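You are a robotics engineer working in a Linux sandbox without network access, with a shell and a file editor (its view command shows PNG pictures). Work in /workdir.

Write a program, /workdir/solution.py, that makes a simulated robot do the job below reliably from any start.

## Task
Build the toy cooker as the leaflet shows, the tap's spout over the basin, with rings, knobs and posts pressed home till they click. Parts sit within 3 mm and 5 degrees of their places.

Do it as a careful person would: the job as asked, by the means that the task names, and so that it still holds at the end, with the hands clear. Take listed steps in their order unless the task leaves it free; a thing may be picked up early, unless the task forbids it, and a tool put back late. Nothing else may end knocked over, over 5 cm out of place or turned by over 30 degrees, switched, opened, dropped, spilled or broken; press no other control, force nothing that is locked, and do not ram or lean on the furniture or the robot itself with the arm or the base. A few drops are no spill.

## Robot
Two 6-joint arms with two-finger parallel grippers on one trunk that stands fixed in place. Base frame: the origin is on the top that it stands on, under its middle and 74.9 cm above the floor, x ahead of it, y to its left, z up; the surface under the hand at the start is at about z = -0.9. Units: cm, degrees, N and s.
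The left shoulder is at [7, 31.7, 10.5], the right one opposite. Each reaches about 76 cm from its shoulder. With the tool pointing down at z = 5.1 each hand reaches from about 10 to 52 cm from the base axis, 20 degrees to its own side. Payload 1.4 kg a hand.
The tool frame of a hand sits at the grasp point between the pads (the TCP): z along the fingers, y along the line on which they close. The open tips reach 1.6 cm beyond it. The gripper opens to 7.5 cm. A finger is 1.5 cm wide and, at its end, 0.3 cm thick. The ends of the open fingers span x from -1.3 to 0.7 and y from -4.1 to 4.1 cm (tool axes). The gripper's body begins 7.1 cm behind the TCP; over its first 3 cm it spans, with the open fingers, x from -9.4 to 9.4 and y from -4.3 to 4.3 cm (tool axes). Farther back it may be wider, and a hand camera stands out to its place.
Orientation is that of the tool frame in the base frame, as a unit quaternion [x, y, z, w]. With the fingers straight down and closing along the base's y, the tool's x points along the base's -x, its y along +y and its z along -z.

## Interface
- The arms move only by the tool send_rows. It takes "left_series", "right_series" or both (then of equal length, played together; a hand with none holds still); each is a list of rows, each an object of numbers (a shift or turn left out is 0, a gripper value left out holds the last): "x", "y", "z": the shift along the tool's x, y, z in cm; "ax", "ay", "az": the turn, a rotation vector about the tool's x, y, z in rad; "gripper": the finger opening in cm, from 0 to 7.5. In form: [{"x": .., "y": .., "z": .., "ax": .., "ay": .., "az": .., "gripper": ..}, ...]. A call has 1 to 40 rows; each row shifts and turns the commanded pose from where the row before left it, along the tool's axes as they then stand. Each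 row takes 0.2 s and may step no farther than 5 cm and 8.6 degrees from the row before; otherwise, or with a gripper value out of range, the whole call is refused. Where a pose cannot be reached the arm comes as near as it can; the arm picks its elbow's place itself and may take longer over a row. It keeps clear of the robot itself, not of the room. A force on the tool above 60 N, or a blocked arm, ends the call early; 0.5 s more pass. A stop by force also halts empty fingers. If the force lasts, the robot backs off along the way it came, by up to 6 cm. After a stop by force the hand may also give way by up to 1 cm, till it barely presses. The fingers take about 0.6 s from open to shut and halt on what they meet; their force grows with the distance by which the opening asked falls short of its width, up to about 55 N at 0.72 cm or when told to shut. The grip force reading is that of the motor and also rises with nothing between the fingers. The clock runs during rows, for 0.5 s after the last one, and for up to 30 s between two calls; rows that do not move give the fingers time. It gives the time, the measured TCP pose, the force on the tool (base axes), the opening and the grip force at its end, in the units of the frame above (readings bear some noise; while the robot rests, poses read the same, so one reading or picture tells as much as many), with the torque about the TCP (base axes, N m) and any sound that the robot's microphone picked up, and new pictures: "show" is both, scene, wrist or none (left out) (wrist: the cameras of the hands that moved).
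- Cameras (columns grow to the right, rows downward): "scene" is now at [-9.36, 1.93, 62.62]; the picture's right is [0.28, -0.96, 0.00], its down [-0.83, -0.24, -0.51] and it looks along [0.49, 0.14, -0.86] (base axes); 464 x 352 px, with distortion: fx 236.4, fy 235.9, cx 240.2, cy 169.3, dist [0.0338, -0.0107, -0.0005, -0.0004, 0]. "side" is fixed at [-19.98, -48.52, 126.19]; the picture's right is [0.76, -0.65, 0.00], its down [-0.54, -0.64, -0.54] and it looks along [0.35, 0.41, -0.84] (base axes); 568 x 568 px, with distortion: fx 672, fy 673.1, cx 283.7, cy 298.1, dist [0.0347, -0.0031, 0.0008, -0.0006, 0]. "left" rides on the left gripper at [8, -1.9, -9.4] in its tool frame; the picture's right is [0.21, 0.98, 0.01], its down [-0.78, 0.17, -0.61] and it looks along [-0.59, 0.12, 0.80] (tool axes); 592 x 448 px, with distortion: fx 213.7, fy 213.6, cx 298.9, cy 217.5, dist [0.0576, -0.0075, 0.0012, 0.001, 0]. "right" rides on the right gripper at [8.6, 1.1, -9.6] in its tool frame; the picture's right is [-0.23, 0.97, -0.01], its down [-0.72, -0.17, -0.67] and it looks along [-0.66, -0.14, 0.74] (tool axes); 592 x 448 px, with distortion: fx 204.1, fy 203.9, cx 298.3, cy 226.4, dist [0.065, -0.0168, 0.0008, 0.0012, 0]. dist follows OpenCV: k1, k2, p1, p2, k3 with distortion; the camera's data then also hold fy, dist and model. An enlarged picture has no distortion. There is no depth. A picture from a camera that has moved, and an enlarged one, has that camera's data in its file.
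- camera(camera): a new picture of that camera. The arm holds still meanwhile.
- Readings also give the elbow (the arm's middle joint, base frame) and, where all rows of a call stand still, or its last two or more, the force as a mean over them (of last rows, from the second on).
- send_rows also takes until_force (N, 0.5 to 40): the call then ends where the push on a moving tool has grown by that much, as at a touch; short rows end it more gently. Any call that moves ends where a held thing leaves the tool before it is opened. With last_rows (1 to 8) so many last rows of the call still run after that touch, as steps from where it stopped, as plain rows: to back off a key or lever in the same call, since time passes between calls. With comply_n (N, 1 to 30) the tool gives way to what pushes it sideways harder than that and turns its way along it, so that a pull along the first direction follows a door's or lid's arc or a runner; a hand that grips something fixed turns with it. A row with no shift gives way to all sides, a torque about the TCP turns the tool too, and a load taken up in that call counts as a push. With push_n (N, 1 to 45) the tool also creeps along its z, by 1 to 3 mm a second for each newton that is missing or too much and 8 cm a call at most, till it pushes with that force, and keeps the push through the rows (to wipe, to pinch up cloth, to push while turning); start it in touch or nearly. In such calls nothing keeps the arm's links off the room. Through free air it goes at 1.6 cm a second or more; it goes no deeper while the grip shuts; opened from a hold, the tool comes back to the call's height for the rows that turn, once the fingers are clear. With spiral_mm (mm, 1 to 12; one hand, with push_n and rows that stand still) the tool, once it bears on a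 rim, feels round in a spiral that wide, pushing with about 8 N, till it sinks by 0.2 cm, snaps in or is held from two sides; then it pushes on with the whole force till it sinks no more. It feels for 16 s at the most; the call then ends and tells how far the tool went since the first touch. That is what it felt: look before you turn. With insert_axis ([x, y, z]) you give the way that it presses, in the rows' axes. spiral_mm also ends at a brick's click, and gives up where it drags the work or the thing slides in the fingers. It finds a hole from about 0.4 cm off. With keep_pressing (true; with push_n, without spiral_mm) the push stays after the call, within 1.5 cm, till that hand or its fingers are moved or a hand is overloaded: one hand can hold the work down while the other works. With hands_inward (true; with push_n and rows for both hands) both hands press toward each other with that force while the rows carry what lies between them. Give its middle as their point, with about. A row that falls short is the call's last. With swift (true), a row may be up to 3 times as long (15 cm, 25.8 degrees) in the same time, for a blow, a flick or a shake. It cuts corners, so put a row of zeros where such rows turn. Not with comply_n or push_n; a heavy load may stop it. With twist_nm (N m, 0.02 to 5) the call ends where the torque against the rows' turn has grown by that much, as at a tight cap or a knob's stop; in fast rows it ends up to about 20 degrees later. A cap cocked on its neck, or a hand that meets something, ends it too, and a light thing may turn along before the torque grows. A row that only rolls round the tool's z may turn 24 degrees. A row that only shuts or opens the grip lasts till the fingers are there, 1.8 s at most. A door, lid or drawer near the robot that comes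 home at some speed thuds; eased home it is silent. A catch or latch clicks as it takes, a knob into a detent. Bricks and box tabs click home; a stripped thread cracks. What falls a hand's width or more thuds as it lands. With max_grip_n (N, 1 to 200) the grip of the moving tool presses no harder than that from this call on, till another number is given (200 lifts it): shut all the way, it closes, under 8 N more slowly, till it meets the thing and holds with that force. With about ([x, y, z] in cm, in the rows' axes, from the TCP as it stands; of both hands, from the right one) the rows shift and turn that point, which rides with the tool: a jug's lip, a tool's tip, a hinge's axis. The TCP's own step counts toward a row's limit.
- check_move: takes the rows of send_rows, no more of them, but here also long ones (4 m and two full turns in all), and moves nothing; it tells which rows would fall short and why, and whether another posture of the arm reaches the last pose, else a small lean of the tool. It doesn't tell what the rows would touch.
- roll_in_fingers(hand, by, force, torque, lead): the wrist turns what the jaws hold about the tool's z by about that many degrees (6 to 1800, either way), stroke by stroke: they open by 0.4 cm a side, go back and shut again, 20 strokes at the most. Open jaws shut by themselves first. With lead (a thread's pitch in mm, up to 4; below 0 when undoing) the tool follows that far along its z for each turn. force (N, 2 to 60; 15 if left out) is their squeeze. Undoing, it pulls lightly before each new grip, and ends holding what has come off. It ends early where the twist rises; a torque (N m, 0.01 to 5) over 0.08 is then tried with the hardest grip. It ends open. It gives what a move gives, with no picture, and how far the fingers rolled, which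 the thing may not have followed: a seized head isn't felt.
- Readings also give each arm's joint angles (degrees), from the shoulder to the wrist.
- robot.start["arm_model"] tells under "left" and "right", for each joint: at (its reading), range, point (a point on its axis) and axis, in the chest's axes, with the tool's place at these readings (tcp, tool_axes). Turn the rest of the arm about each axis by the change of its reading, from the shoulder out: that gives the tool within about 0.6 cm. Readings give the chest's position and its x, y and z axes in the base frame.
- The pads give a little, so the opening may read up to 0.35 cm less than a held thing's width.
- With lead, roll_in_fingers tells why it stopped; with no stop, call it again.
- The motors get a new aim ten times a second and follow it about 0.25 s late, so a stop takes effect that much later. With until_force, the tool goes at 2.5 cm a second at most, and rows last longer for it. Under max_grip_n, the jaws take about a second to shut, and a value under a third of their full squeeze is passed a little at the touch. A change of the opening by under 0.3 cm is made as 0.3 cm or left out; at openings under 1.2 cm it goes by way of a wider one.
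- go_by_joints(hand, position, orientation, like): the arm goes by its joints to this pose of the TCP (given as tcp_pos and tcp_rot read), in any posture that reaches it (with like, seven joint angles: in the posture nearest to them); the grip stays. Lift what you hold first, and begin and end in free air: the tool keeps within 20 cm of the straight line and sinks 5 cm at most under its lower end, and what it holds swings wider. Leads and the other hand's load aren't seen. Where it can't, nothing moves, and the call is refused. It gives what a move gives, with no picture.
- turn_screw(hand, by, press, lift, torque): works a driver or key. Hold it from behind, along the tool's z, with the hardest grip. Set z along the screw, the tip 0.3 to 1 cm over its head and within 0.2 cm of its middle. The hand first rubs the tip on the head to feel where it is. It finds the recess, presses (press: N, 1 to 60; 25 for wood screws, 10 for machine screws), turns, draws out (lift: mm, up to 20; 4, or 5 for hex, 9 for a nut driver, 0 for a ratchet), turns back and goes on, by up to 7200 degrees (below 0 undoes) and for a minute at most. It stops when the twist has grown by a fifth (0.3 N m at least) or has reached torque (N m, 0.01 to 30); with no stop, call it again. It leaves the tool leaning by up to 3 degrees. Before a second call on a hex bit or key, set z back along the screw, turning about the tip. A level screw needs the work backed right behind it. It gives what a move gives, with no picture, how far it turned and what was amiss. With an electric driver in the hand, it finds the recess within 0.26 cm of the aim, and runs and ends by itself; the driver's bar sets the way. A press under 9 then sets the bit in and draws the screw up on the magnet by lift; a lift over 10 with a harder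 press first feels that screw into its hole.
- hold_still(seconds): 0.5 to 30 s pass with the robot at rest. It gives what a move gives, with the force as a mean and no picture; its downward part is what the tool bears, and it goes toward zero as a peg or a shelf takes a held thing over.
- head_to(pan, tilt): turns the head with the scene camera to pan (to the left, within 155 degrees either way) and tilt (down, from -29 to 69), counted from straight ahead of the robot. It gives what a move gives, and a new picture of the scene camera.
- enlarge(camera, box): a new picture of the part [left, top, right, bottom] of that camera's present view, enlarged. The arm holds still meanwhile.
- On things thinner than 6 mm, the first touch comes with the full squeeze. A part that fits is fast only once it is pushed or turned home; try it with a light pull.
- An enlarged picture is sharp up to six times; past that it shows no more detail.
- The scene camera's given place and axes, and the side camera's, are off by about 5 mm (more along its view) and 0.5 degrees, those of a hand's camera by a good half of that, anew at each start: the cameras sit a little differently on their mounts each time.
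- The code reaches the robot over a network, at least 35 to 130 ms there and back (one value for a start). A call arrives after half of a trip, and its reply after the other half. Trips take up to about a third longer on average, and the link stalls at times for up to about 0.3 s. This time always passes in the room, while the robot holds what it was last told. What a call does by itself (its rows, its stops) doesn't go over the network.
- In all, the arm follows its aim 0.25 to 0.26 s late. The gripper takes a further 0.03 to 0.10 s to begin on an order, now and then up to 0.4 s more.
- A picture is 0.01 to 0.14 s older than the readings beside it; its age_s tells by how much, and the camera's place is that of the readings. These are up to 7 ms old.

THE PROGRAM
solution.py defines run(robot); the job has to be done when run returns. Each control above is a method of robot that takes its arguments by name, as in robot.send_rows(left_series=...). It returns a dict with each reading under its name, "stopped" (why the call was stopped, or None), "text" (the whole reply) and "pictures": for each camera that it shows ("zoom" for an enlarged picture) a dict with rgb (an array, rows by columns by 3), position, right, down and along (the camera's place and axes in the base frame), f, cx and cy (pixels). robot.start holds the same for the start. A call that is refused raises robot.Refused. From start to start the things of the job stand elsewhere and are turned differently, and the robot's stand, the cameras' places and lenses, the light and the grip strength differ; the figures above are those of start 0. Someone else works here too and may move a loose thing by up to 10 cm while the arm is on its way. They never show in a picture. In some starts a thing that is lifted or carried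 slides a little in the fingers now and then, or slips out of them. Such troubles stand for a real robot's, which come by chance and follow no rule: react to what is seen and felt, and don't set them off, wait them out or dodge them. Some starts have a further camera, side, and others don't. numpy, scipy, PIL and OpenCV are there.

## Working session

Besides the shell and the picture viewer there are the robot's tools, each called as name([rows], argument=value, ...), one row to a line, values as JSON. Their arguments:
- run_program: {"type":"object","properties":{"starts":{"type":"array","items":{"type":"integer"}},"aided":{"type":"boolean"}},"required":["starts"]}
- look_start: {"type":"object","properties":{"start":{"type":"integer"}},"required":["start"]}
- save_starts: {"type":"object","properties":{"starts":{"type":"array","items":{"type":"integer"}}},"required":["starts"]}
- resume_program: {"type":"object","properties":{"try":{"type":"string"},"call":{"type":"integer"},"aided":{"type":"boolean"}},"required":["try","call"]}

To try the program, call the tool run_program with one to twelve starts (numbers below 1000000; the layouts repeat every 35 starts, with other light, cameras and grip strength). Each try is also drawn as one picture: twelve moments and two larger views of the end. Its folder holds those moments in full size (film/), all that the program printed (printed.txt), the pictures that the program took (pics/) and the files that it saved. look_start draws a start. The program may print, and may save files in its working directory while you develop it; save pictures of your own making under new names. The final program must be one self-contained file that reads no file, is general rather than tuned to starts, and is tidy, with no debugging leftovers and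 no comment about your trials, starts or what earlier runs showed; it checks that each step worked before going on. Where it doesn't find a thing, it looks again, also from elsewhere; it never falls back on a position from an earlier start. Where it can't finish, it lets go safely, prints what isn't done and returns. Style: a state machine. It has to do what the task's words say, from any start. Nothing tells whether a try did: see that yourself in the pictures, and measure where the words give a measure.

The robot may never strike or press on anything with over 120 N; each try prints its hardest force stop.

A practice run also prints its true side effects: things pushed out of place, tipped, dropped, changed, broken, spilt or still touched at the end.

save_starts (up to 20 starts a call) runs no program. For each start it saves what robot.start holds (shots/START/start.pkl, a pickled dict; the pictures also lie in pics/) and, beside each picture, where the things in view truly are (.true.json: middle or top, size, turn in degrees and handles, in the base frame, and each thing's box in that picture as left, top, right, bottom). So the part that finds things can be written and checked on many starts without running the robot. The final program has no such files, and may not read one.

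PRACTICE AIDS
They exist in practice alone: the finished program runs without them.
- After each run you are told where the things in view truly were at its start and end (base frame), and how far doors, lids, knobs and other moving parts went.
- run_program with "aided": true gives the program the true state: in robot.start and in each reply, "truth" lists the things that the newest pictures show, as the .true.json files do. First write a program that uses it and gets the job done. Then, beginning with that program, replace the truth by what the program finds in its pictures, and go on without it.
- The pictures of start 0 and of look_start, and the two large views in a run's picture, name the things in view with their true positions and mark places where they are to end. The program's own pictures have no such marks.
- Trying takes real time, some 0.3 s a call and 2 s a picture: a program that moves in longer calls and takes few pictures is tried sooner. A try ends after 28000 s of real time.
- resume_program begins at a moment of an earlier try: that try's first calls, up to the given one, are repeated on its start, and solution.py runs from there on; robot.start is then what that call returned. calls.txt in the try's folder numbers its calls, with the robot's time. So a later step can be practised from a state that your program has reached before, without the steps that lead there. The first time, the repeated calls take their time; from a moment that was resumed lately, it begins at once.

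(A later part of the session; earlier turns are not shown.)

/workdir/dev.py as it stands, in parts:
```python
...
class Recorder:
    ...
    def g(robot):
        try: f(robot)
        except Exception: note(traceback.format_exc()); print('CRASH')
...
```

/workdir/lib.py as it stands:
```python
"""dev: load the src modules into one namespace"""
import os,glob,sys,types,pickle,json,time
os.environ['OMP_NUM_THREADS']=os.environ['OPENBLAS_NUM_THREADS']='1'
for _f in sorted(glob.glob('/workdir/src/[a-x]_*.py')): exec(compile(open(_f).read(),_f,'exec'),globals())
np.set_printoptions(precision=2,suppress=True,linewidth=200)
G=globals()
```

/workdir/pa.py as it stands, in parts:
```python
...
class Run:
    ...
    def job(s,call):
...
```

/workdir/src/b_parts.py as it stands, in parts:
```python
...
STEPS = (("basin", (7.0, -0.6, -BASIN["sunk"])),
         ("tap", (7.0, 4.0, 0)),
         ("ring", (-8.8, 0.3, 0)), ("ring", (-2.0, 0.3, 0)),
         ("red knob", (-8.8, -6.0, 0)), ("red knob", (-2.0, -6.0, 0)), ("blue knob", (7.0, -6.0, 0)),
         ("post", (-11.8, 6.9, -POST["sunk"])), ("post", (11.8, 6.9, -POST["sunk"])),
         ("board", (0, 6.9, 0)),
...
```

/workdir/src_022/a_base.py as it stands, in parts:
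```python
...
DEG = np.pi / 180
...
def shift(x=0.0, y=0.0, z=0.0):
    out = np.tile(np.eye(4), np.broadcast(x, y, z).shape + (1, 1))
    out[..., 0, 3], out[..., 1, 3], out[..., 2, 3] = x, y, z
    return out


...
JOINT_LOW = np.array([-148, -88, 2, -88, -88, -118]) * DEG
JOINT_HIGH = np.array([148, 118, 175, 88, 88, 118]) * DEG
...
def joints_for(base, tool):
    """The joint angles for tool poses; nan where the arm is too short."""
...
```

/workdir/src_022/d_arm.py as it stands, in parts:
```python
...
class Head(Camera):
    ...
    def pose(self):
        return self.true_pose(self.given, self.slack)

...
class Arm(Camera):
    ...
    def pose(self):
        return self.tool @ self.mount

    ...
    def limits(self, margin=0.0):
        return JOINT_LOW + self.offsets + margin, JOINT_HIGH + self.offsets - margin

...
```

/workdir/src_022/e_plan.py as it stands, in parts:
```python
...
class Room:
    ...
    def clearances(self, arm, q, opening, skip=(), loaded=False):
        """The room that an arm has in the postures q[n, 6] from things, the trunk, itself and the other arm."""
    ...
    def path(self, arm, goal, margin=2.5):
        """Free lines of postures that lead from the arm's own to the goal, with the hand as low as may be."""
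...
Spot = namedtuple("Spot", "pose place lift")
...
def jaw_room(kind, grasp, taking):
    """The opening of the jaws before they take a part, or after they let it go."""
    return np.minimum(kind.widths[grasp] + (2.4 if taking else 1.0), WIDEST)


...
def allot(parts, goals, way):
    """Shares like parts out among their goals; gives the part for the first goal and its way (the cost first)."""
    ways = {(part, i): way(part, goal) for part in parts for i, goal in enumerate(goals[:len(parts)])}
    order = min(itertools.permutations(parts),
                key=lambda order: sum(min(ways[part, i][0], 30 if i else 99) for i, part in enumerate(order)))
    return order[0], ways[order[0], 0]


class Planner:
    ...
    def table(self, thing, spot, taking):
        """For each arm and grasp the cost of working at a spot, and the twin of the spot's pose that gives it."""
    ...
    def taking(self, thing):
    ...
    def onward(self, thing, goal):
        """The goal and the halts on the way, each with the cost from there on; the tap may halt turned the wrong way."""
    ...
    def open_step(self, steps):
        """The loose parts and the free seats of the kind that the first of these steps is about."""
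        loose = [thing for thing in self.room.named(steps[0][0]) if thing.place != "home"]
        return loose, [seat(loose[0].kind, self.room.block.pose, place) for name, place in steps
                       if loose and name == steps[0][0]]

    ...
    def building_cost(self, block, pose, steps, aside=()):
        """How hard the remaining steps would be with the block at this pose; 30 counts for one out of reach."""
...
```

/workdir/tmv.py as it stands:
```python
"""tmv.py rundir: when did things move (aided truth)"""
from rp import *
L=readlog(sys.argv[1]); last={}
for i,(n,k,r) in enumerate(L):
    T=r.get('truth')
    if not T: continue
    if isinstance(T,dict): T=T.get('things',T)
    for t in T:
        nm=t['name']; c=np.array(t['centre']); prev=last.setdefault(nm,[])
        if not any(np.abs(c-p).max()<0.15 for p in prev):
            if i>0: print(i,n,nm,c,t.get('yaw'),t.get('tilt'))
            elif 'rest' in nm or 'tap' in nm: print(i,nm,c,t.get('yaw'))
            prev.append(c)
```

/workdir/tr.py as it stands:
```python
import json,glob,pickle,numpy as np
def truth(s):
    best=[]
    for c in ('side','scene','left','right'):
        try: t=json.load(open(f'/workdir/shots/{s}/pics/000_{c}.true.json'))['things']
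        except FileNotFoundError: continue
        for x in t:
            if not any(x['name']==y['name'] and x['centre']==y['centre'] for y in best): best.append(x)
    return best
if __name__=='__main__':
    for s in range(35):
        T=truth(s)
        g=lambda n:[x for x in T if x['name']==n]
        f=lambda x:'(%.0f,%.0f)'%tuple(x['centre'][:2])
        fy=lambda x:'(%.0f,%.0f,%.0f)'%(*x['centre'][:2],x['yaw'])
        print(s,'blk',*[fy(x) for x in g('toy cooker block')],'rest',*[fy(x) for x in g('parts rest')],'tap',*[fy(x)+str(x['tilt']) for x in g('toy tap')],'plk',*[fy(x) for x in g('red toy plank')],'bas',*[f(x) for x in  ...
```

View /workdir/v/a.png

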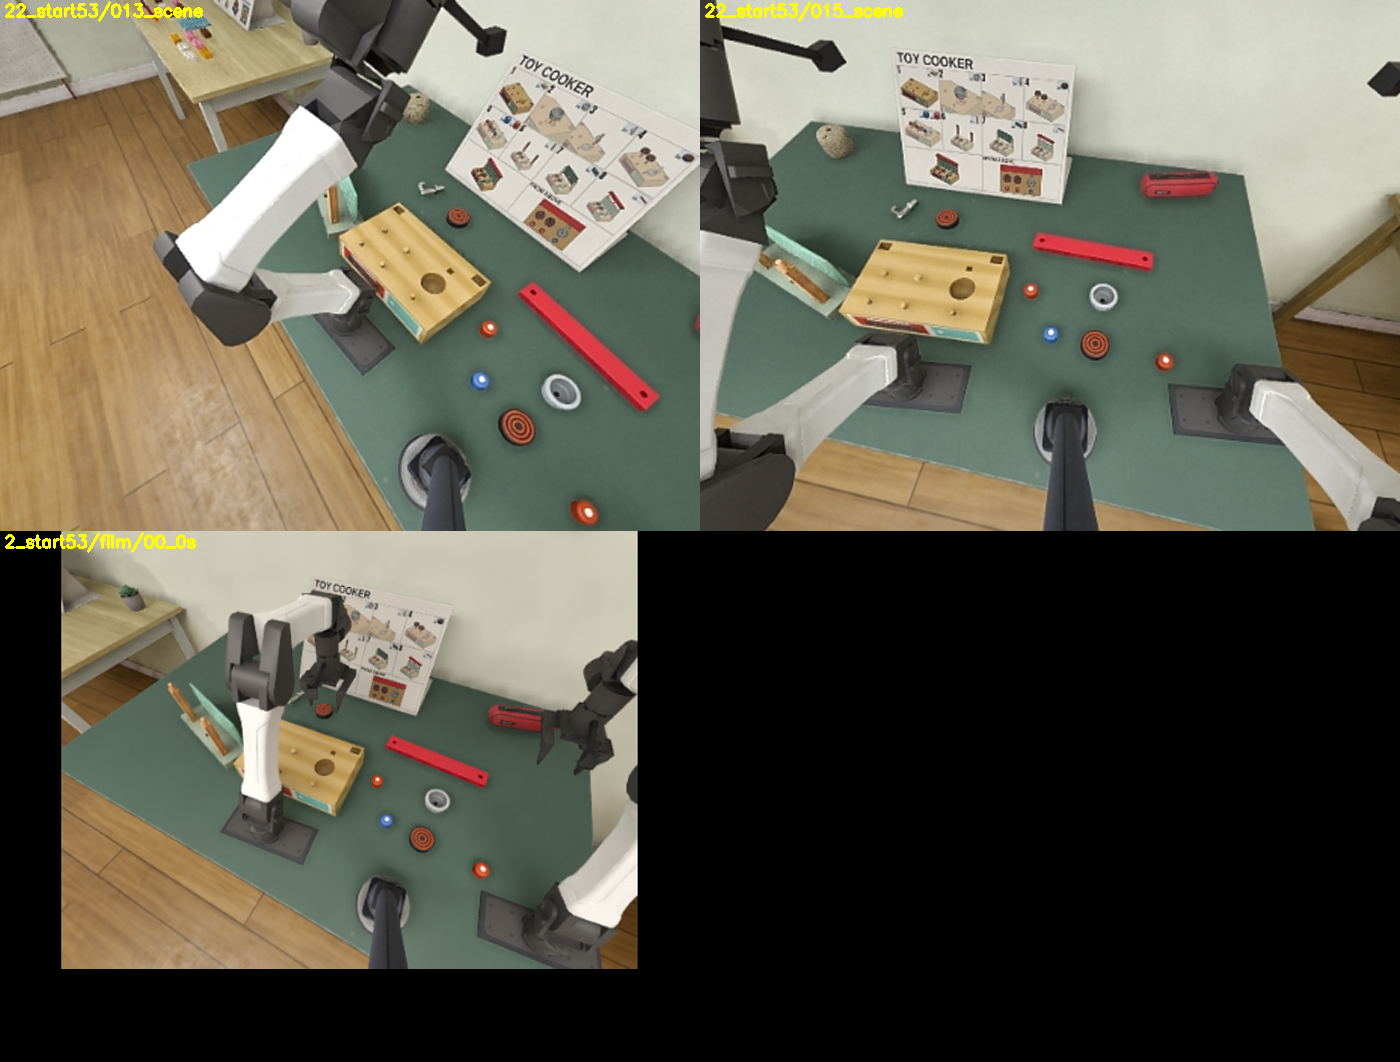

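```bash
cd /workdir && ./nt 022_start84 | grep -v 'confirm\|review' | head -50; python3 tmv.py runs/022_start84 | grep -i "rest\|board\|tap" | head -20; grep -n "STOWED =" src/a_base.py; cat tplan.py
```

```text
[14 3] FOUND rest [35.14 40.78] 0.67 
[65 21] chi [0. 0. 0. 0. 0. 0. 0. 0. 1. 0. 1. 1. 1. 3. 1. 1. 1. 1. 1. 0. 1. 1. 3. 1.] L 25.919247742729468 -0.04907986250615487
[72 22] FOUND plank [44.53 -21.96] 0.80 
[73 23] recall rest 0.68
[73 23] FOUND rest [34.85 41.23] 0.68 
[75 24] FOUND ring [13.35 -10.42] 0.79 
[76 24] FOUND ring [36.4 -8.29] 0.77 
[77 25] FOUND red knob [16.5 -28.78] 0.65 
[78 25] FOUND red knob [47.89 -5.34] 0.66 
[79 26] FOUND blue knob [18.94 -19.16] 0.58 
[80 26] FOUND basin [35.59 -30.26] 0.81 
[126 57] FOUND tap [14.99 35.1 ] 0.88 [-1. 0. -0.05]
[129 74] CHOSE basin 2.7 right 4 home tilt 32
[170 76] SEATED basin 0.02 -0.01 0.1 False
[186 80] TROUBLE the tap lay out of reach
[204 81] recall tap 0.00
[205 85] FOUND tap [18.72 28.71] 0.73 [-1. 0. -0.05]
[206 87] CHOSE tap 12.0 left 67 table tilt 73
[236 89] CHOSE tap 3.8 left 52 home tilt 48
[280 92] SEATED tap 0.06 -0.10 0.5 False
[292 94] CHOSE ring 2.2 right 1 home tilt 8
[333 96] SEATED ring 0.02 0.01 0.2 True
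[342 97] CHOSE ring 2.2 left 0 home tilt 0
[383 99] SEATED ring 0.01 0.02 0.2 True
[391 101] CHOSE red knob 2.7 right 7 home tilt 10
[439 103] SEATED red knob 0.01 0.04 0.3 True
[446 104] CHOSE red knob 2.4 right 2 home tilt 16
[493 107] SEATED red knob 0.03 0.01 1.0 True
[499 107] CHOSE blue knob 2.8 left 2 home tilt 16
[547 110] SEATED blue knob 0.00 0.00 0.6 True
[552 111] CHOSE post 1.1 left 46 home tilt 20
[570 113] rest stays 0.71 303 [0.03 0.02 -0.01 0.03 -0.07 0.15]
[608 115] SEATED post 0.01 -0.04 0.3 True
[613 116] CHOSE post 1.2 left 46 home tilt 20
[633 118] rest stays 0.81 347 [0.01 -0.03 0.02 0.04 -0.05 -0.18]
[671 120] SEATED post 0.03 -0.04 0.8 True
[676 121] TROUBLE the board lay out of reach
[678 121] TROUBLE the board lay out of reach
[680 122] TROUBLE the board lay out of reach
[682 122] TROUBLE the board lay out of reach
[684 122] TROUBLE the board lay out of reach
[686 123] TROUBLE the board lay out of reach
[688 123] TROUBLE the board lay out of reach
[690 124] TROUBLE the board lay out of reach
0 toy tap [15.3 35.1  0.7] 39.0
0 parts rest [35.  41.3  0.9] -73.0
185 send_rows toy tap [17.6 29.   0.7] 72.0 93
189 send_rows toy tap [18.9 28.8  0.7] 51.0 93
216 send_rows toy tap [18.7 28.8  2.5] 55.0 93
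217 send_rows toy tap [18.8 28.8  4.5] 53.0 93
218 send_rows toy tap [32.3 10.  13.6] 146.0 83
219 send_rows toy tap [ 29.5 -17.4   5.3] -116.0 93
220 send_rows toy tap [ 29.4 -17.4   2.4] -137.0 92
221 send_rows toy tap [ 29.3 -17.6   1.6] -128.0 93
222 send_rows toy tap [ 29.3 -17.6   0.9] -122.0 93
223 send_rows toy tap [ 29.3 -17.7   0.7] -117.0 93
246 send_rows toy tap [ 29.4 -17.9   0.7] -120.0 93
247 send_rows toy tap [ 29.2 -17.7   1.9] -138.0 93
248 send_rows toy tap [ 29.3 -17.8   4. ] -136.0 93
249 send_rows toy tap [34.5 17.7 12.7] 29.0 1
253 send_rows toy tap [34.5 17.6 10.6] 29.0 1
259 send_rows toy tap [34.5 17.7 10.1] 29.0 0
261 send_rows toy tap [34.5 17.7  9.9] 29.0 0
262 send_rows toy tap [34.5 17.7  9.5] 28.0 0
118:STOWED = np.array([0, -45, 110, -25, 0, 0]) * DEG
from lib import *
from tr import truth
def world(s):
    Tt=truth(s); g=lambda n:[x for x in Tt if x['name']==n]
    b=g('toy cooker block')[0]; sc=b['size'][0]/27; z0=b['foot_top_z'][0]; K=make_kinds(sc); room=Room(); room.table=z0
    def at(t,kind,lie=0,dz=0,dy=0): return shift(*t['centre'][:2],z0+dz)@turn(Z,(t['yaw']+dy)*DEG)
    names={'toy cooker block':'block','parts rest':'rest','toy sink basin':'basin','toy tap':'tap','toy hob ring':'ring','red toy knob':'red knob','blue toy knob':'blue knob','grooved post':'post','tiled back board':'board','red toy plank':'plank'}
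    H=np.zeros(room.CELLS[:2]); P=grid(np.arange(room.CELLS[0]),np.arange(room.CELLS[1]),[0])+room.CORNER
    for t in Tt:
        if t['name'] in names:
            k=K[names[t['name']]]; M=at(t,k)
            if k.name in('post','board'): room.things.append(Thing(k,shift(z=.6*sc)@M,'rest'))
            else: room.things.append(Thing(k,M@k.lies[(2 if s==8 else s%2) if k.name=='tap' else 0]))
        elif t['name']=='leaflet': room.things.append(Thing(make_leaflet(t['size'][0]/42),at(t,0)))
        else:
            l=carry(inverse(at(t,0)),P); H[((abs(l[:,0])<t['size'][0]/2)&(abs(l[:,1])<t['size'][1]/2)).reshape(H.shape)]=t['size'][2]+3
    room.set_clutter(H)
    R=types.SimpleNamespace(start=pickle.load(open(f"/workdir/shots/{s}/start.pkl","rb"))); room.arms=[Arm(R,room,h) for h in ARM_BASES]
    for a in room.arms: a.read_q=a.aim=STOWED
    return room,K,sc
if __name__=='__main__':
  for s in (map(int,sys.argv[1:]) if sys.argv[1:] else range(35)):
    t0=time.time(); room,K,sc=world(s); pl=Planner(room); blk=[t for t in room.things if t.kind.name=='block'][0]; out=[]
    c0=pl.building_cost(blk,blk.pose,STEPS); P=pl.better_stand(blk,STEPS); pre='%3.0f'%c0
    if P is not None:
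        c,arm,g,aside=pl.drag(blk,P); pre+='>%2.0f %s(%3.0f,%3.0f,%3.0f)%s'%(pl.building_cost(blk,P,STEPS,aside),arm.side[0],*(P-blk.pose)[:2,3],np.degrees(heading(inverse(blk.pose)@P)),''.join(t.kind.name[:2] for t in aside))
        for t in aside:
            c,m=pl.way_aside(t,[Thing(blk.kind,p) for p in blend(blk.pose,P,np.linspace(0,1,4))])
            if np.isfinite(c): t.pose=m.target.pose
            else: pre+='!'
        blk.pose=P
    t1=time.time()-t0; B=blk.pose
    for i,(name,p) in enumerate(STEPS):
        loose,goals=pl.open_step(STEPS[i:]); goal=goals[0]; t,r=allot(loose,goals,pl.route)
        if np.isfinite(r[0]): m=r[1]; out.append('%s%s%.0f/%d'%(m.arm.side[0].upper(),{'home':'','table':'t','socket':'s'}[m.target.place],r[0],np.degrees(np.arccos(-K[name].grasps[m.grasp][2,2]))))
        else: out.append('**'+name[:5])
        t.pose=goal.pose; t.place='home'
    print('%2d %-28s'%(s,pre),' '.join('%-5s'%o for o in out),'%.0f/%.0fs'%(t1,time.time()-t0),flush=True)
```

```bash
cd /workdir && cat py; ./py <<'E'
R=Run('022_start84'); j=R.job(128); 
import glob
print([os.path.basename(f) for f in R.snaps][:12])
f=[x for x in R.snaps if 'ARRANGE' in x][0]; j=G['restore'](f,None)
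pl=j.planner; b=j.room.block
print(pl.building_cost(b,b.pose,j.steps))
for i,(name,_) in enumerate(STEPS):
    loose,goals=pl.open_step(STEPS[i:]); t,c=allot(loose,goals,pl.rough_route); print(name,np.round(c,1))
    if name=='board':
        s=pl.taking(t); g=pl.table(t,goals[0],False); print(np.isfinite(s.costs).sum(1),np.isfinite(g.costs).sum(1),np.isfinite(s.costs+g.costs[:,t.kind.settles]).sum(1))
    t.pose,t.place=goals[0].pose,'home'
j=R.job(676); pl=j.planner
loose,goals=pl.open_step(j.steps); t=loose[0]
s=pl.taking(t); g=pl.table(t,goals[0],False); print(np.isfinite(s.costs).sum(1),np.isfinite(g.costs).sum(1),np.isfinite(s.costs+g.costs[:,t.kind.settles]).sum(1))
print(t.pose.round(2), j.room.heights.max(), np.argwhere(j.room.heights>0).mean(0))
E
```

```text
#!/bin/bash
# run a python snippet from stdin with /workdir on the path
cd /workdir; PYTHONPATH=/workdir:$PYTHONPATH python3 - "$@"Traceback (most recent call last):
  File "<stdin>", line 1, in <module>
NameError: name 'Run' is not defined
```

```bash
cd /workdir && ./py <<'E'
from pa import *
R=Run('022_start84')
f=[x for x in R.snaps if 'ARRANGE' in x][0]; j=G['restore'](f,None)
pl=j.planner; b=j.room.block
print(pl.building_cost(b,b.pose,j.steps))
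for i,(name,_) in enumerate(STEPS):
    loose,goals=pl.open_step(STEPS[i:]); t,c=allot(loose,goals,pl.rough_route); print(name,np.round(c,1))
    if name=='board':
        s=pl.taking(t); g=pl.table(t,goals[0],False); print(np.isfinite(s.costs).sum(1),np.isfinite(g.costs).sum(1),np.isfinite(s.costs+g.costs[:,t.kind.settles]).sum(1))
    t.pose,t.place=goals[0].pose,'home'
j=R.job(676); pl=j.planner
loose,goals=pl.open_step(j.steps); t=loose[0]
s=pl.taking(t); g=pl.table(t,goals[0],False); print(np.isfinite(s.costs).sum(1),np.isfinite(g.costs).sum(1),np.isfinite(s.costs+g.costs[:,t.kind.settles]).sum(1))
print(t.pose.round(2), j.room.heights.max(), np.argwhere(j.room.heights>0).mean(0))
E
python3 tplan.py 14
```

```text
43.564777590522894
basin [2.7 4. ]
tap [8.2 4.8]
ring [2.2 4.1]
ring [2.1 4.1]
red knob [2.6 4. ]
red knob [2.3 4. ]
blue knob [2.7 4. ]
post [1.1 3.9]
post [1.2 3.3]
board [3.8 6. ]
[93  0] [ 3 21] [2 0]
plank [4.3 5.8]
[97  0] [ 1 22] [0 0]
[[ 0.3   0.95 -0.01 37.1 ]
 [-0.95  0.3  -0.01 41.89]
 [-0.    0.01  1.    0.56]
 [ 0.    0.    0.    1.  ]] 8.0 [106.92 101.28]
14  41                          R3/32 Lt15/99 R2/7  L2/0  R2/10 R2/15 L3/15 L1/19 L1/19 L4/34 R4/45 5/9s
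```

```bash
cd /workdir && cat > why.py <<'E'
from pa import *
def why(pl,t,spot,taking,ai,grasps):
    kind=t.kind; arm=pl.room.arms[ai]
    for g in grasps:
        best=None
        for tw in spot.pose@kind.twins:
            tool=tw@kind.grasps[g]; low=shift(z=kind.drop*(spot.place=='home'))@tool
            st=np.array([shift(z=spot.lift+.5)@tool,low,low@shift(z=-4),shift(z=spot.lift/2)@low])
            q=np.nan_to_num(joints_for(arm.base,st)); lo,hi=arm.limits(); sp=np.minimum(q-lo,hi-q)/DEG
            c=pl.room.clearances(arm,q,float(jaw_room(kind,g,taking)),[t])
            r=(min(sp.min(),q[:,2].min()/DEG-30.5,5)+min(c.min(),1),'g%d spare %.1f j%d st%d q2 %.0f clear %s st%d'%(g,sp.min(),sp.min(0).argmin(),sp.min(1).argmin(),q[:,2].min()/DEG,c.min(1).round(1),c.min(0).argmin()))
            best=r if best is None or r[0]>best[0] else best
        print(best[1])
E
./py <<'E'
from why import *
R=Run('022_start84')
j=R.job(676); pl=j.planner
loose,goals=pl.open_step(j.steps); t=loose[0]
s=pl.taking(t); g=pl.table(t,goals[0],False)
ok=np.flatnonzero(np.isfinite(s.costs[0])); ok=sorted(set(np.array(t.kind.settles)[ok]))
import io,contextlib
b=io.StringIO()
with contextlib.redirect_stdout(b): why(pl,t,goals[0],False,0,ok)
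L=sorted(b.getvalue().splitlines(),key=lambda l:-float(l.split()[2])); print('\n'.join(L[:10]))
why(pl,t,Spot(t.pose,'rest',2.2),True,0,np.flatnonzero(np.isfinite(g.costs[0])))
print(JOINT_LOW/DEG,JOINT_HIGH/DEG)
E
```

```text
g337 spare 4.8 j3 st0 q2 77 clear [-0.1  7.  16.1 72.3 16. ] st1
g307 spare 2.3 j3 st0 q2 78 clear [ 1.8  7.  16.2 67.7 16. ] st1
g336 spare 2.3 j3 st0 q2 73 clear [ 0.4  7.  15.7 72.3 16. ] st1
g335 spare 1.6 j3 st0 q2 74 clear [-0.1  7.  15.1 78.  16. ] st1
g305 spare -0.0 j3 st0 q2 76 clear [ 1.4  7.  15.3 72.7 16. ] st1
g306 spare -0.1 j3 st0 q2 75 clear [ 1.9  7.  15.7 67.7 16. ] st1
g261 spare -0.6 j3 st0 q2 80 clear [ 1.2  7.  16.1 63.7 16. ] st1
g334 spare -1.0 j3 st0 q2 70 clear [-0.1  7.  14.7 78.  16. ] st1
g21 spare -1.9 j3 st0 q2 85 clear [ 0.2  7.  14.  63.5 16. ] st1
g257 spare -2.0 j3 st0 q2 78 clear [ 2.1  7.  15.6 68.  16. ] st1
g263 spare 16.2 j3 st2 q2 97 clear [  5.6   7.   18.2 102.   16. ] st1
[-148.  -88.    2.  -88.  -88. -118.] [148. 118. 175.  88.  88. 118.]
```

```bash
cd /workdir && ./nt 022_start80 | grep -v 'confirm\|review' | head -50; python3 tmv.py runs/022_start80 | grep -i "rest\|board\|tap" | head -20; cat ttapplan.py
```

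```text
[14 3] FOUND rest [52.02 36.95] 0.64 
[66 21] chi [0. 0. 0. 0. 0. 2. 1. 1. 1. 1. 1. 2. 1. 1. 1. 0. 2. 1. 0. 1. 2. 1. 1. 1.] L 28.467451036599257 -0.545282562766634
[72 22] FOUND plank [43.98 -20.23] 0.67 
[73 23] recall rest 0.74
[73 23] FOUND rest [51.76 37.26] 0.74 
[75 23] FOUND ring [6. -13.66] 0.76 
[76 24] FOUND ring [29.8 -22.29] 0.73 
[77 24] FOUND red knob [53.03 -15.69] 0.67 
[78 25] FOUND red knob [21.54 -25.18] 0.63 
[79 26] FOUND blue knob [13.13 -24.56] 0.54 
[80 26] FOUND basin [38.46 -6.71] 0.79 
[81 30] FOUND tap [25.63 38.2 ] 0.71 [-1. 0. -0.05]
[81 48] CHOSE basin 2.0 left 7 home tilt 10
[158 53] SEATED basin 0.06 -0.01 0.3 False
[177 58] TROUBLE the tap lay out of reach
[195 59] recall tap 0.00
[196 62] FOUND tap [30.87 44.84] 0.67 [-1. 0. -0.05]
[205 66] TROUBLE the tap lay out of reach
[223 67] recall tap 0.00
[229 72] FOUND tap [39.06 44. ] 0.50 [-1. 0. -0.05]
[238 76] TROUBLE the tap lay out of reach
[256 77] recall tap 0.00
[257 80] FOUND tap [35.17 37.18] 0.55 [-1. 0. -0.05]
[265 84] TROUBLE the tap lay out of reach
[283 85] recall tap 0.00
[289 92] FOUND tap [26.21 37.35] 0.50 [-1. 0. -0.05]
[298 96] TROUBLE the tap lay out of reach
[316 97] recall tap 0.00
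[321 104] FOUND tap [32.29 42.41] 0.51 [-1. 0. -0.05]
[329 108] TROUBLE the tap lay out of reach
[347 109] recall tap 0.00
[353 116] FOUND tap [40.9 41.98] 0.52 [-1. 0. -0.05]
[362 120] TROUBLE the tap lay out of reach
[380 120] recall tap 0.00
[381 124] FOUND tap [38.9 36.71] 0.68 [-1. 0. -0.05]
[390 128] TROUBLE the tap lay out of reach
0 toy tap [26.1 38.2  0.1] 59.0
0 parts rest [52.3 37.4  0.4] -107.0
176 send_rows toy tap [31.3 44.9  0.1] 45.0 93
204 send_rows toy tap [39.5 44.3  0. ] -40.0 94
237 send_rows toy tap [35.7 37.2  0.1] 12.0 93
264 send_rows toy tap [26.7 37.6  0. ] -48.0 94
297 send_rows toy tap [32.7 42.4  0.1] -42.0 94
328 send_rows toy tap [41.4 42.1  0.1] -1.0 93
361 send_rows toy tap [39.1 36.9  0. ] 17.0 94
362 send_rows toy tap [39.3 36.9  0.1] 72.0 93
389 send_rows toy tap [30.5 35.   0.1] 113.0 93
from tplan import *
import tplan
for s in list(map(int,sys.argv[2:])) or range(35):
    lie=int(sys.argv[1]); t0=time.time(); room,K,sc=world(s); pl=Planner(room); blk=room.block; tap=room.named('tap')[0]
    if s!=8: tap.pose=tap.pose@inverse(tap.kind.lies[s%2])@tap.kind.lies[lie]
    pre='(%.0f,%.0f)'%tuple(tap.middle[:2]); P=pl.better_stand(blk,STEPS)
    if P is not None:
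        c,arm,g,aside=pl.drag(blk,P); pre+=' slid '+''.join(t.kind.name[:2] for t in aside)
        for t in aside:
            c,m=pl.way_aside(t,[Thing(blk.kind,p) for p in blend(blk.pose,P,np.linspace(0,1,4))])
            if np.isfinite(c): t.pose=m.target.pose
            else: pre+='!'
        blk.pose=P
    b=room.named('basin')[0]; b.pose=seat(b.kind,blk.pose,STEPS[0][1]).pose; b.place='home'; out=[]
    for k in range(6):
        c,m=pl.route(tap,seat(tap.kind,blk.pose,STEPS[1][1]))
        if not np.isfinite(c):
            out.append('**** start %d'%np.isfinite(pl.taking(tap).costs).sum()); t1=time.time(); p=pl.nudging(tap)
            if not p: break
            d=(p[2]-p[1])[:3,3]; out.append('push %s %s %.0fs'%(p[0].side,d[:2],time.time()-t1)); tap.pose=shift(*.7*d)@tap.pose; continue
        out.append('%s%d>%s %.0f'%(m.arm.side[0].upper(),m.grasp,m.target.place[0],c)); tap.pose,tap.place=m.target[:2]
        if tap.place=='home': break
    print(s,pre,' '.join(out),'%.0fs'%(time.time()-t0),flush=True)
```

```bash
cd /workdir && ./py <<'E'
from why import *
R=Run('022_start80')
f=[x for x in R.snaps if 'ARRANGE' in x][0]; j=G['restore'](f,None)
pl=j.planner; b=j.room.block
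print(pl.building_cost(b,b.pose,j.steps))
for i,(name,_) in enumerate(STEPS):
    loose,goals=pl.open_step(STEPS[i:]); t,c=allot(loose,goals,pl.rough_route); print(name,np.round(c,1),end=' ')
    t.pose,t.place=goals[0].pose,'home'
print()
j=R.job(168); pl=j.planner
loose,goals=pl.open_step(j.steps); t=loose[0]
s=pl.taking(t); ways=pl.onward(t,goals[0]); print([np.flatnonzero(np.isfinite(c)) for c in s.costs])
for more,g in ways[:4]: print(more,[np.flatnonzero(np.isfinite(c)) for c in g.costs])
E
```

```text
51.505746513329086
basin [2. 4.] tap [12.9 12. ] ring [3.1 4.1] ring [2.9 4.1] red knob [2.3 3.9] red knob [3.5 3.9] blue knob [6.  4.2] post [1.2 3.2] post [2.  3.9] board [1.7 3.9] plank [4.5 3.6] 
[array([ 3,  4, 11, 16, 25, 27, 34, 36, 46, 47, 48, 49, 50, 51, 52, 54, 55, 56, 57, 58, 59, 60, 61, 63, 64, 65, 66, 67, 68, 69, 73, 75, 76, 78, 82, 83, 84, 85, 90]), array([], dtype=int64)]
0 [array([218, 220, 222]), array([ 89, 185, 186, 187, 188])]
inf [array([200, 201, 202, 203, 204, 229, 231, 233]), array([6, 7])]
inf [array([228, 230, 232]), array([202, 203, 204, 205])]
6.184424524841217 [array([183, 184, 185, 186, 187, 216, 218, 219, 221, 223, 224, 226, 228]), array([142, 143])]
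```

```bash
cd /workdir && grep -n "tap" runs/022_start56/notes.txt | sed 's/  */ /g' | cut -c1-150 | head -40;  python3 tmv.py runs/022_start56 | grep -i "tap" | tail -8; echo; grep "tap" runs/022_start54/notes.txt | grep -v review| sed 's/  */ /g' | cut -c1-130 | head -50; python3 tmv.py runs/022_start54 | grep -i "tap" | head -5
```

```text
53:[84 33] look tap [55.9 5.92] 0.37
54:[85 33] look tap [30.92 75.87] 0.00
55:[87 35] look tap [25.93 56.88] 0.62
56:[87 35] FOUND tap [28.06 60. ] 0.62 [-1. 0. -0.05]
92:[137 44] CHOSE tap 8.2 left 52 socket tilt 48
94:[140 44] locate tap q 0.22 c 0.84 [ 0.16 -0.08 -0.05 0. 0. 0.61] ['0.68']
95:[140 44] locate tap q 0.22 c 0.85 [ 0.29 -0.09 -0.09 0. 0. 0.53] ['0.66']
96:[140 44] TROUBLE the tap is not where it was
102:[157 45] recall tap 0.60
103:[157 47] FOUND tap [28. 60.02] 0.60 [-1. 0. -0.05]
108:[158 50] CHOSE tap 10.6 left 51 socket tilt 52
110:[161 50] locate tap q 0.37 c 0.84 [ 0.19 -0.12 -0.06 -0. 0. 0.46] ['0.67']
111:[161 50] locate tap q 0.37 c 0.84 [ 0.21 -0.12 -0.07 -0. 0. 0.46] ['0.69']
112:[161 50] TROUBLE the tap is not where it was
119:[179 51] recall tap 0.58
120:[179 53] FOUND tap [27.99 60.02] 0.58 [-1. 0. -0.05]
125:[180 55] CHOSE tap 10.1 left 3 socket tilt 71
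127:[183 55] locate tap q 0.58 c 0.87 [-0.04 -0. 0.03 0. 0. -0.55] ['0.60']
128:[187 55] locate tap q 0.60 c 0.87 [ 0.01 -0.07 -0.19 -0. 0. 0.6 ] ['0.65']
155:[233 59] CHOSE tap 3.5 left 218 home tilt 8
157:[238 59] locate tap q 0.47 c 0.41 [-0.06 0.08 -0.02 -1.35 0.29 -0.32] ['0.74', '0.47']
158:[238 60] locate tap q 0.29 c 0.94 [ 1.15 -2.25 0.29 -3.11 1.08 -4.15] ['0.70', '0.29']
159:[238 60] TROUBLE the tap is not where it was
166:[255 60] recall tap 0.00
167:[256 64] look tap [55.9 5.92] 0.37
168:[257 64] look tap [30.92 75.87] 0.00
169:[259 64] look tap [35.92 65.88] 0.00
170:[260 65] look tap [30.92 78.87] 0.00
172:[263 67] look tap [-14.04 43.89] 0.01
173:[264 68] look tap [-6.05 77.87] 0.02
174:[265 69] look tap [-18.04 68.87] 0.00
175:[266 69] look tap [-14.04 76.87] 0.01
176:[269 71] look tap [-11.05 41.89] 0.00
177:[270 73] look tap [-10.05 38.9 ] 0.00
178:[271 74] look tap [26.93 82.86] 0.07
179:[272 75] look tap [-10.05 27.91] 0.00
180:[275 77] look tap [48.91 85.86] 0.02
181:[276 77] look tap [34.92 47.89] 0.00
182:[277 78] look tap [42.91 84.86] 0.02
183:[278 79] look tap [23.93 82.86] 0.29
207 send_rows toy tap [32.2 11.6  9.2] -80.0 1
209 send_rows toy tap [32.2 11.6  8.9] -80.0 1
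210 send_rows toy tap [32.3 11.6  8.7] -80.0 1
211 send_rows toy tap [32.2 11.6  8.4] -80.0 1
212 send_rows toy tap [32.3 11.6  8.2] -80.0 1
213 send_rows toy tap [32.2 11.6  7.9] -80.0 1
214 send_rows toy tap [32.3 11.6  7.7] -80.0 1
221 send_rows toy tap [32.3 11.6  7.1] -79.0 0

[91 35] look tap [40.99 46.26] 0.69
[91 35] FOUND tap [41.86 46.8 ] 0.69 [-1. 0. -0.05]
[238 80] CHOSE tap 9.9 left 53 socket tilt 45
[241 80] locate tap q 0.37 c 0.86 [-0.21 -0.3 0.03 -0. 0. 1.04] ['0.81']
[241 80] locate tap q 0.37 c 0.85 [-0.21 -0.3 0.03 0. 0. 0.98] ['0.80']
[241 80] TROUBLE the tap is not where it was
[258 81] recall tap 0.62
[258 83] FOUND tap [41.78 46.83] 0.62 [-1. 0. -0.05]
[259 85] CHOSE tap 12.3 left 53 socket tilt 45
[262 85] locate tap q 0.36 c 0.89 [-0.13 -0.35 0.02 0. -0. 1.44] ['0.79']
[262 85] locate tap q 0.37 c 0.89 [-0.12 -0.36 0.02 0. -0. 1.42] ['0.81']
[262 85] TROUBLE the tap is not where it was
[279 86] recall tap 0.59
[279 88] FOUND tap [41.8 46.82] 0.59 [-1. 0. -0.05]
[280 90] CHOSE tap 15.6 left 53 socket tilt 45
[283 91] locate tap q 0.34 c 0.85 [-0.09 -0.35 0.06 0. 0. 1.13] ['0.74']
[283 91] locate tap q 0.34 c 0.85 [-0.09 -0.36 0.06 0. 0. 1.15] ['0.74']
[283 91] TROUBLE the tap is not where it was
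[300 92] recall tap 0.62
[300 94] FOUND tap [41.81 46.82] 0.62 [-1. 0. -0.05]
[301 96] CHOSE tap 18.2 left 53 socket tilt 45
[304 96] locate tap q 0.36 c 0.84 [-0.14 -0.35 0.06 -0. -0. 1.06] ['0.80']
[304 96] locate tap q 0.36 c 0.84 [-0.14 -0.36 0.05 -0. -0. 0.99] ['0.81']
[304 96] TROUBLE the tap is not where it was
[321 97] recall tap 0.59
[321 99] FOUND tap [41.79 46.84] 0.59 [-1. 0. -0.05]
[322 101] CHOSE tap 25.4 left 53 socket tilt 45
[325 102] locate tap q 0.33 c 0.84 [-0.18 -0.33 -0.02 -0. 0. 0.99] ['0.78']
[325 102] locate tap q 0.33 c 0.84 [-0.17 -0.36 -0.03 -0. 0. 1. ] ['0.78']
[325 102] TROUBLE the tap is not where it was
[342 103] recall tap 0.62
[342 105] FOUND tap [41.81 46.82] 0.62 [-1. 0. -0.05]
[343 107] CHOSE tap 23.8 left 53 socket tilt 45
[346 107] locate tap q 0.35 c 0.83 [-0.18 -0.34 0.08 -0. 0. 0.4 ] ['0.80']
[346 107] locate tap q 0.34 c 0.84 [-0.17 -0.35 0.08 -0. 0. 0.67] ['0.79']
[346 108] TROUBLE the tap is not where it was
[363 108] recall tap 0.63
[363 110] FOUND tap [41.83 46.85] 0.63 [-1. 0. -0.05]
[364 113] CHOSE tap 26.3 left 1 table tilt 108
[367 113] locate tap q 0.66 c 0.89 [-0.19 -0.08 -0.06 -0. 0. 1.01] ['0.94']
[371 113] locate tap q 0.94 c 0.85 [-0.02 0.05 0.07 -0. 0. 0.2 ] ['0.94']
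[393 115] CHOSE tap 14.7 right 7 socket tilt 58
[396 116] locate tap q 0.73 c 0.96 [-0.08 0.03 -0.14 -0. 0. -0.89] ['0.77']
[400 116] locate tap q 0.66 c 0.93 [ 0.03 0.02 0.02 -0. -0. 0.08] ['0.79']
[445 119] CHOSE tap 3.9 left 218 home tilt 8
[450 120] locate tap q 0.68 c 0.66 [-0.02 -0.05 -0.02 1.1 -0.55 -0.56] ['0.79', '0.68']
[456 120] locate tap q 0.71 c 0.45 [-0. 0.1 0.06 0.07 -0.1 0.25] ['0.75', '0.71']
[496 124] SEATED tap 0.03 -0.06 0.6 False
0 toy tap [42.1 46.6  0.4] -59.0
374 send_rows toy tap [42.  46.5  1.8] -71.0 93
375 send_rows toy tap [42.  46.6  3.7] -73.0 93
376 send_rows toy tap [41.2 18.8 11.4] -152.0 98
377 send_rows toy tap [26.5  0.1  5.1] 118.0 93
```

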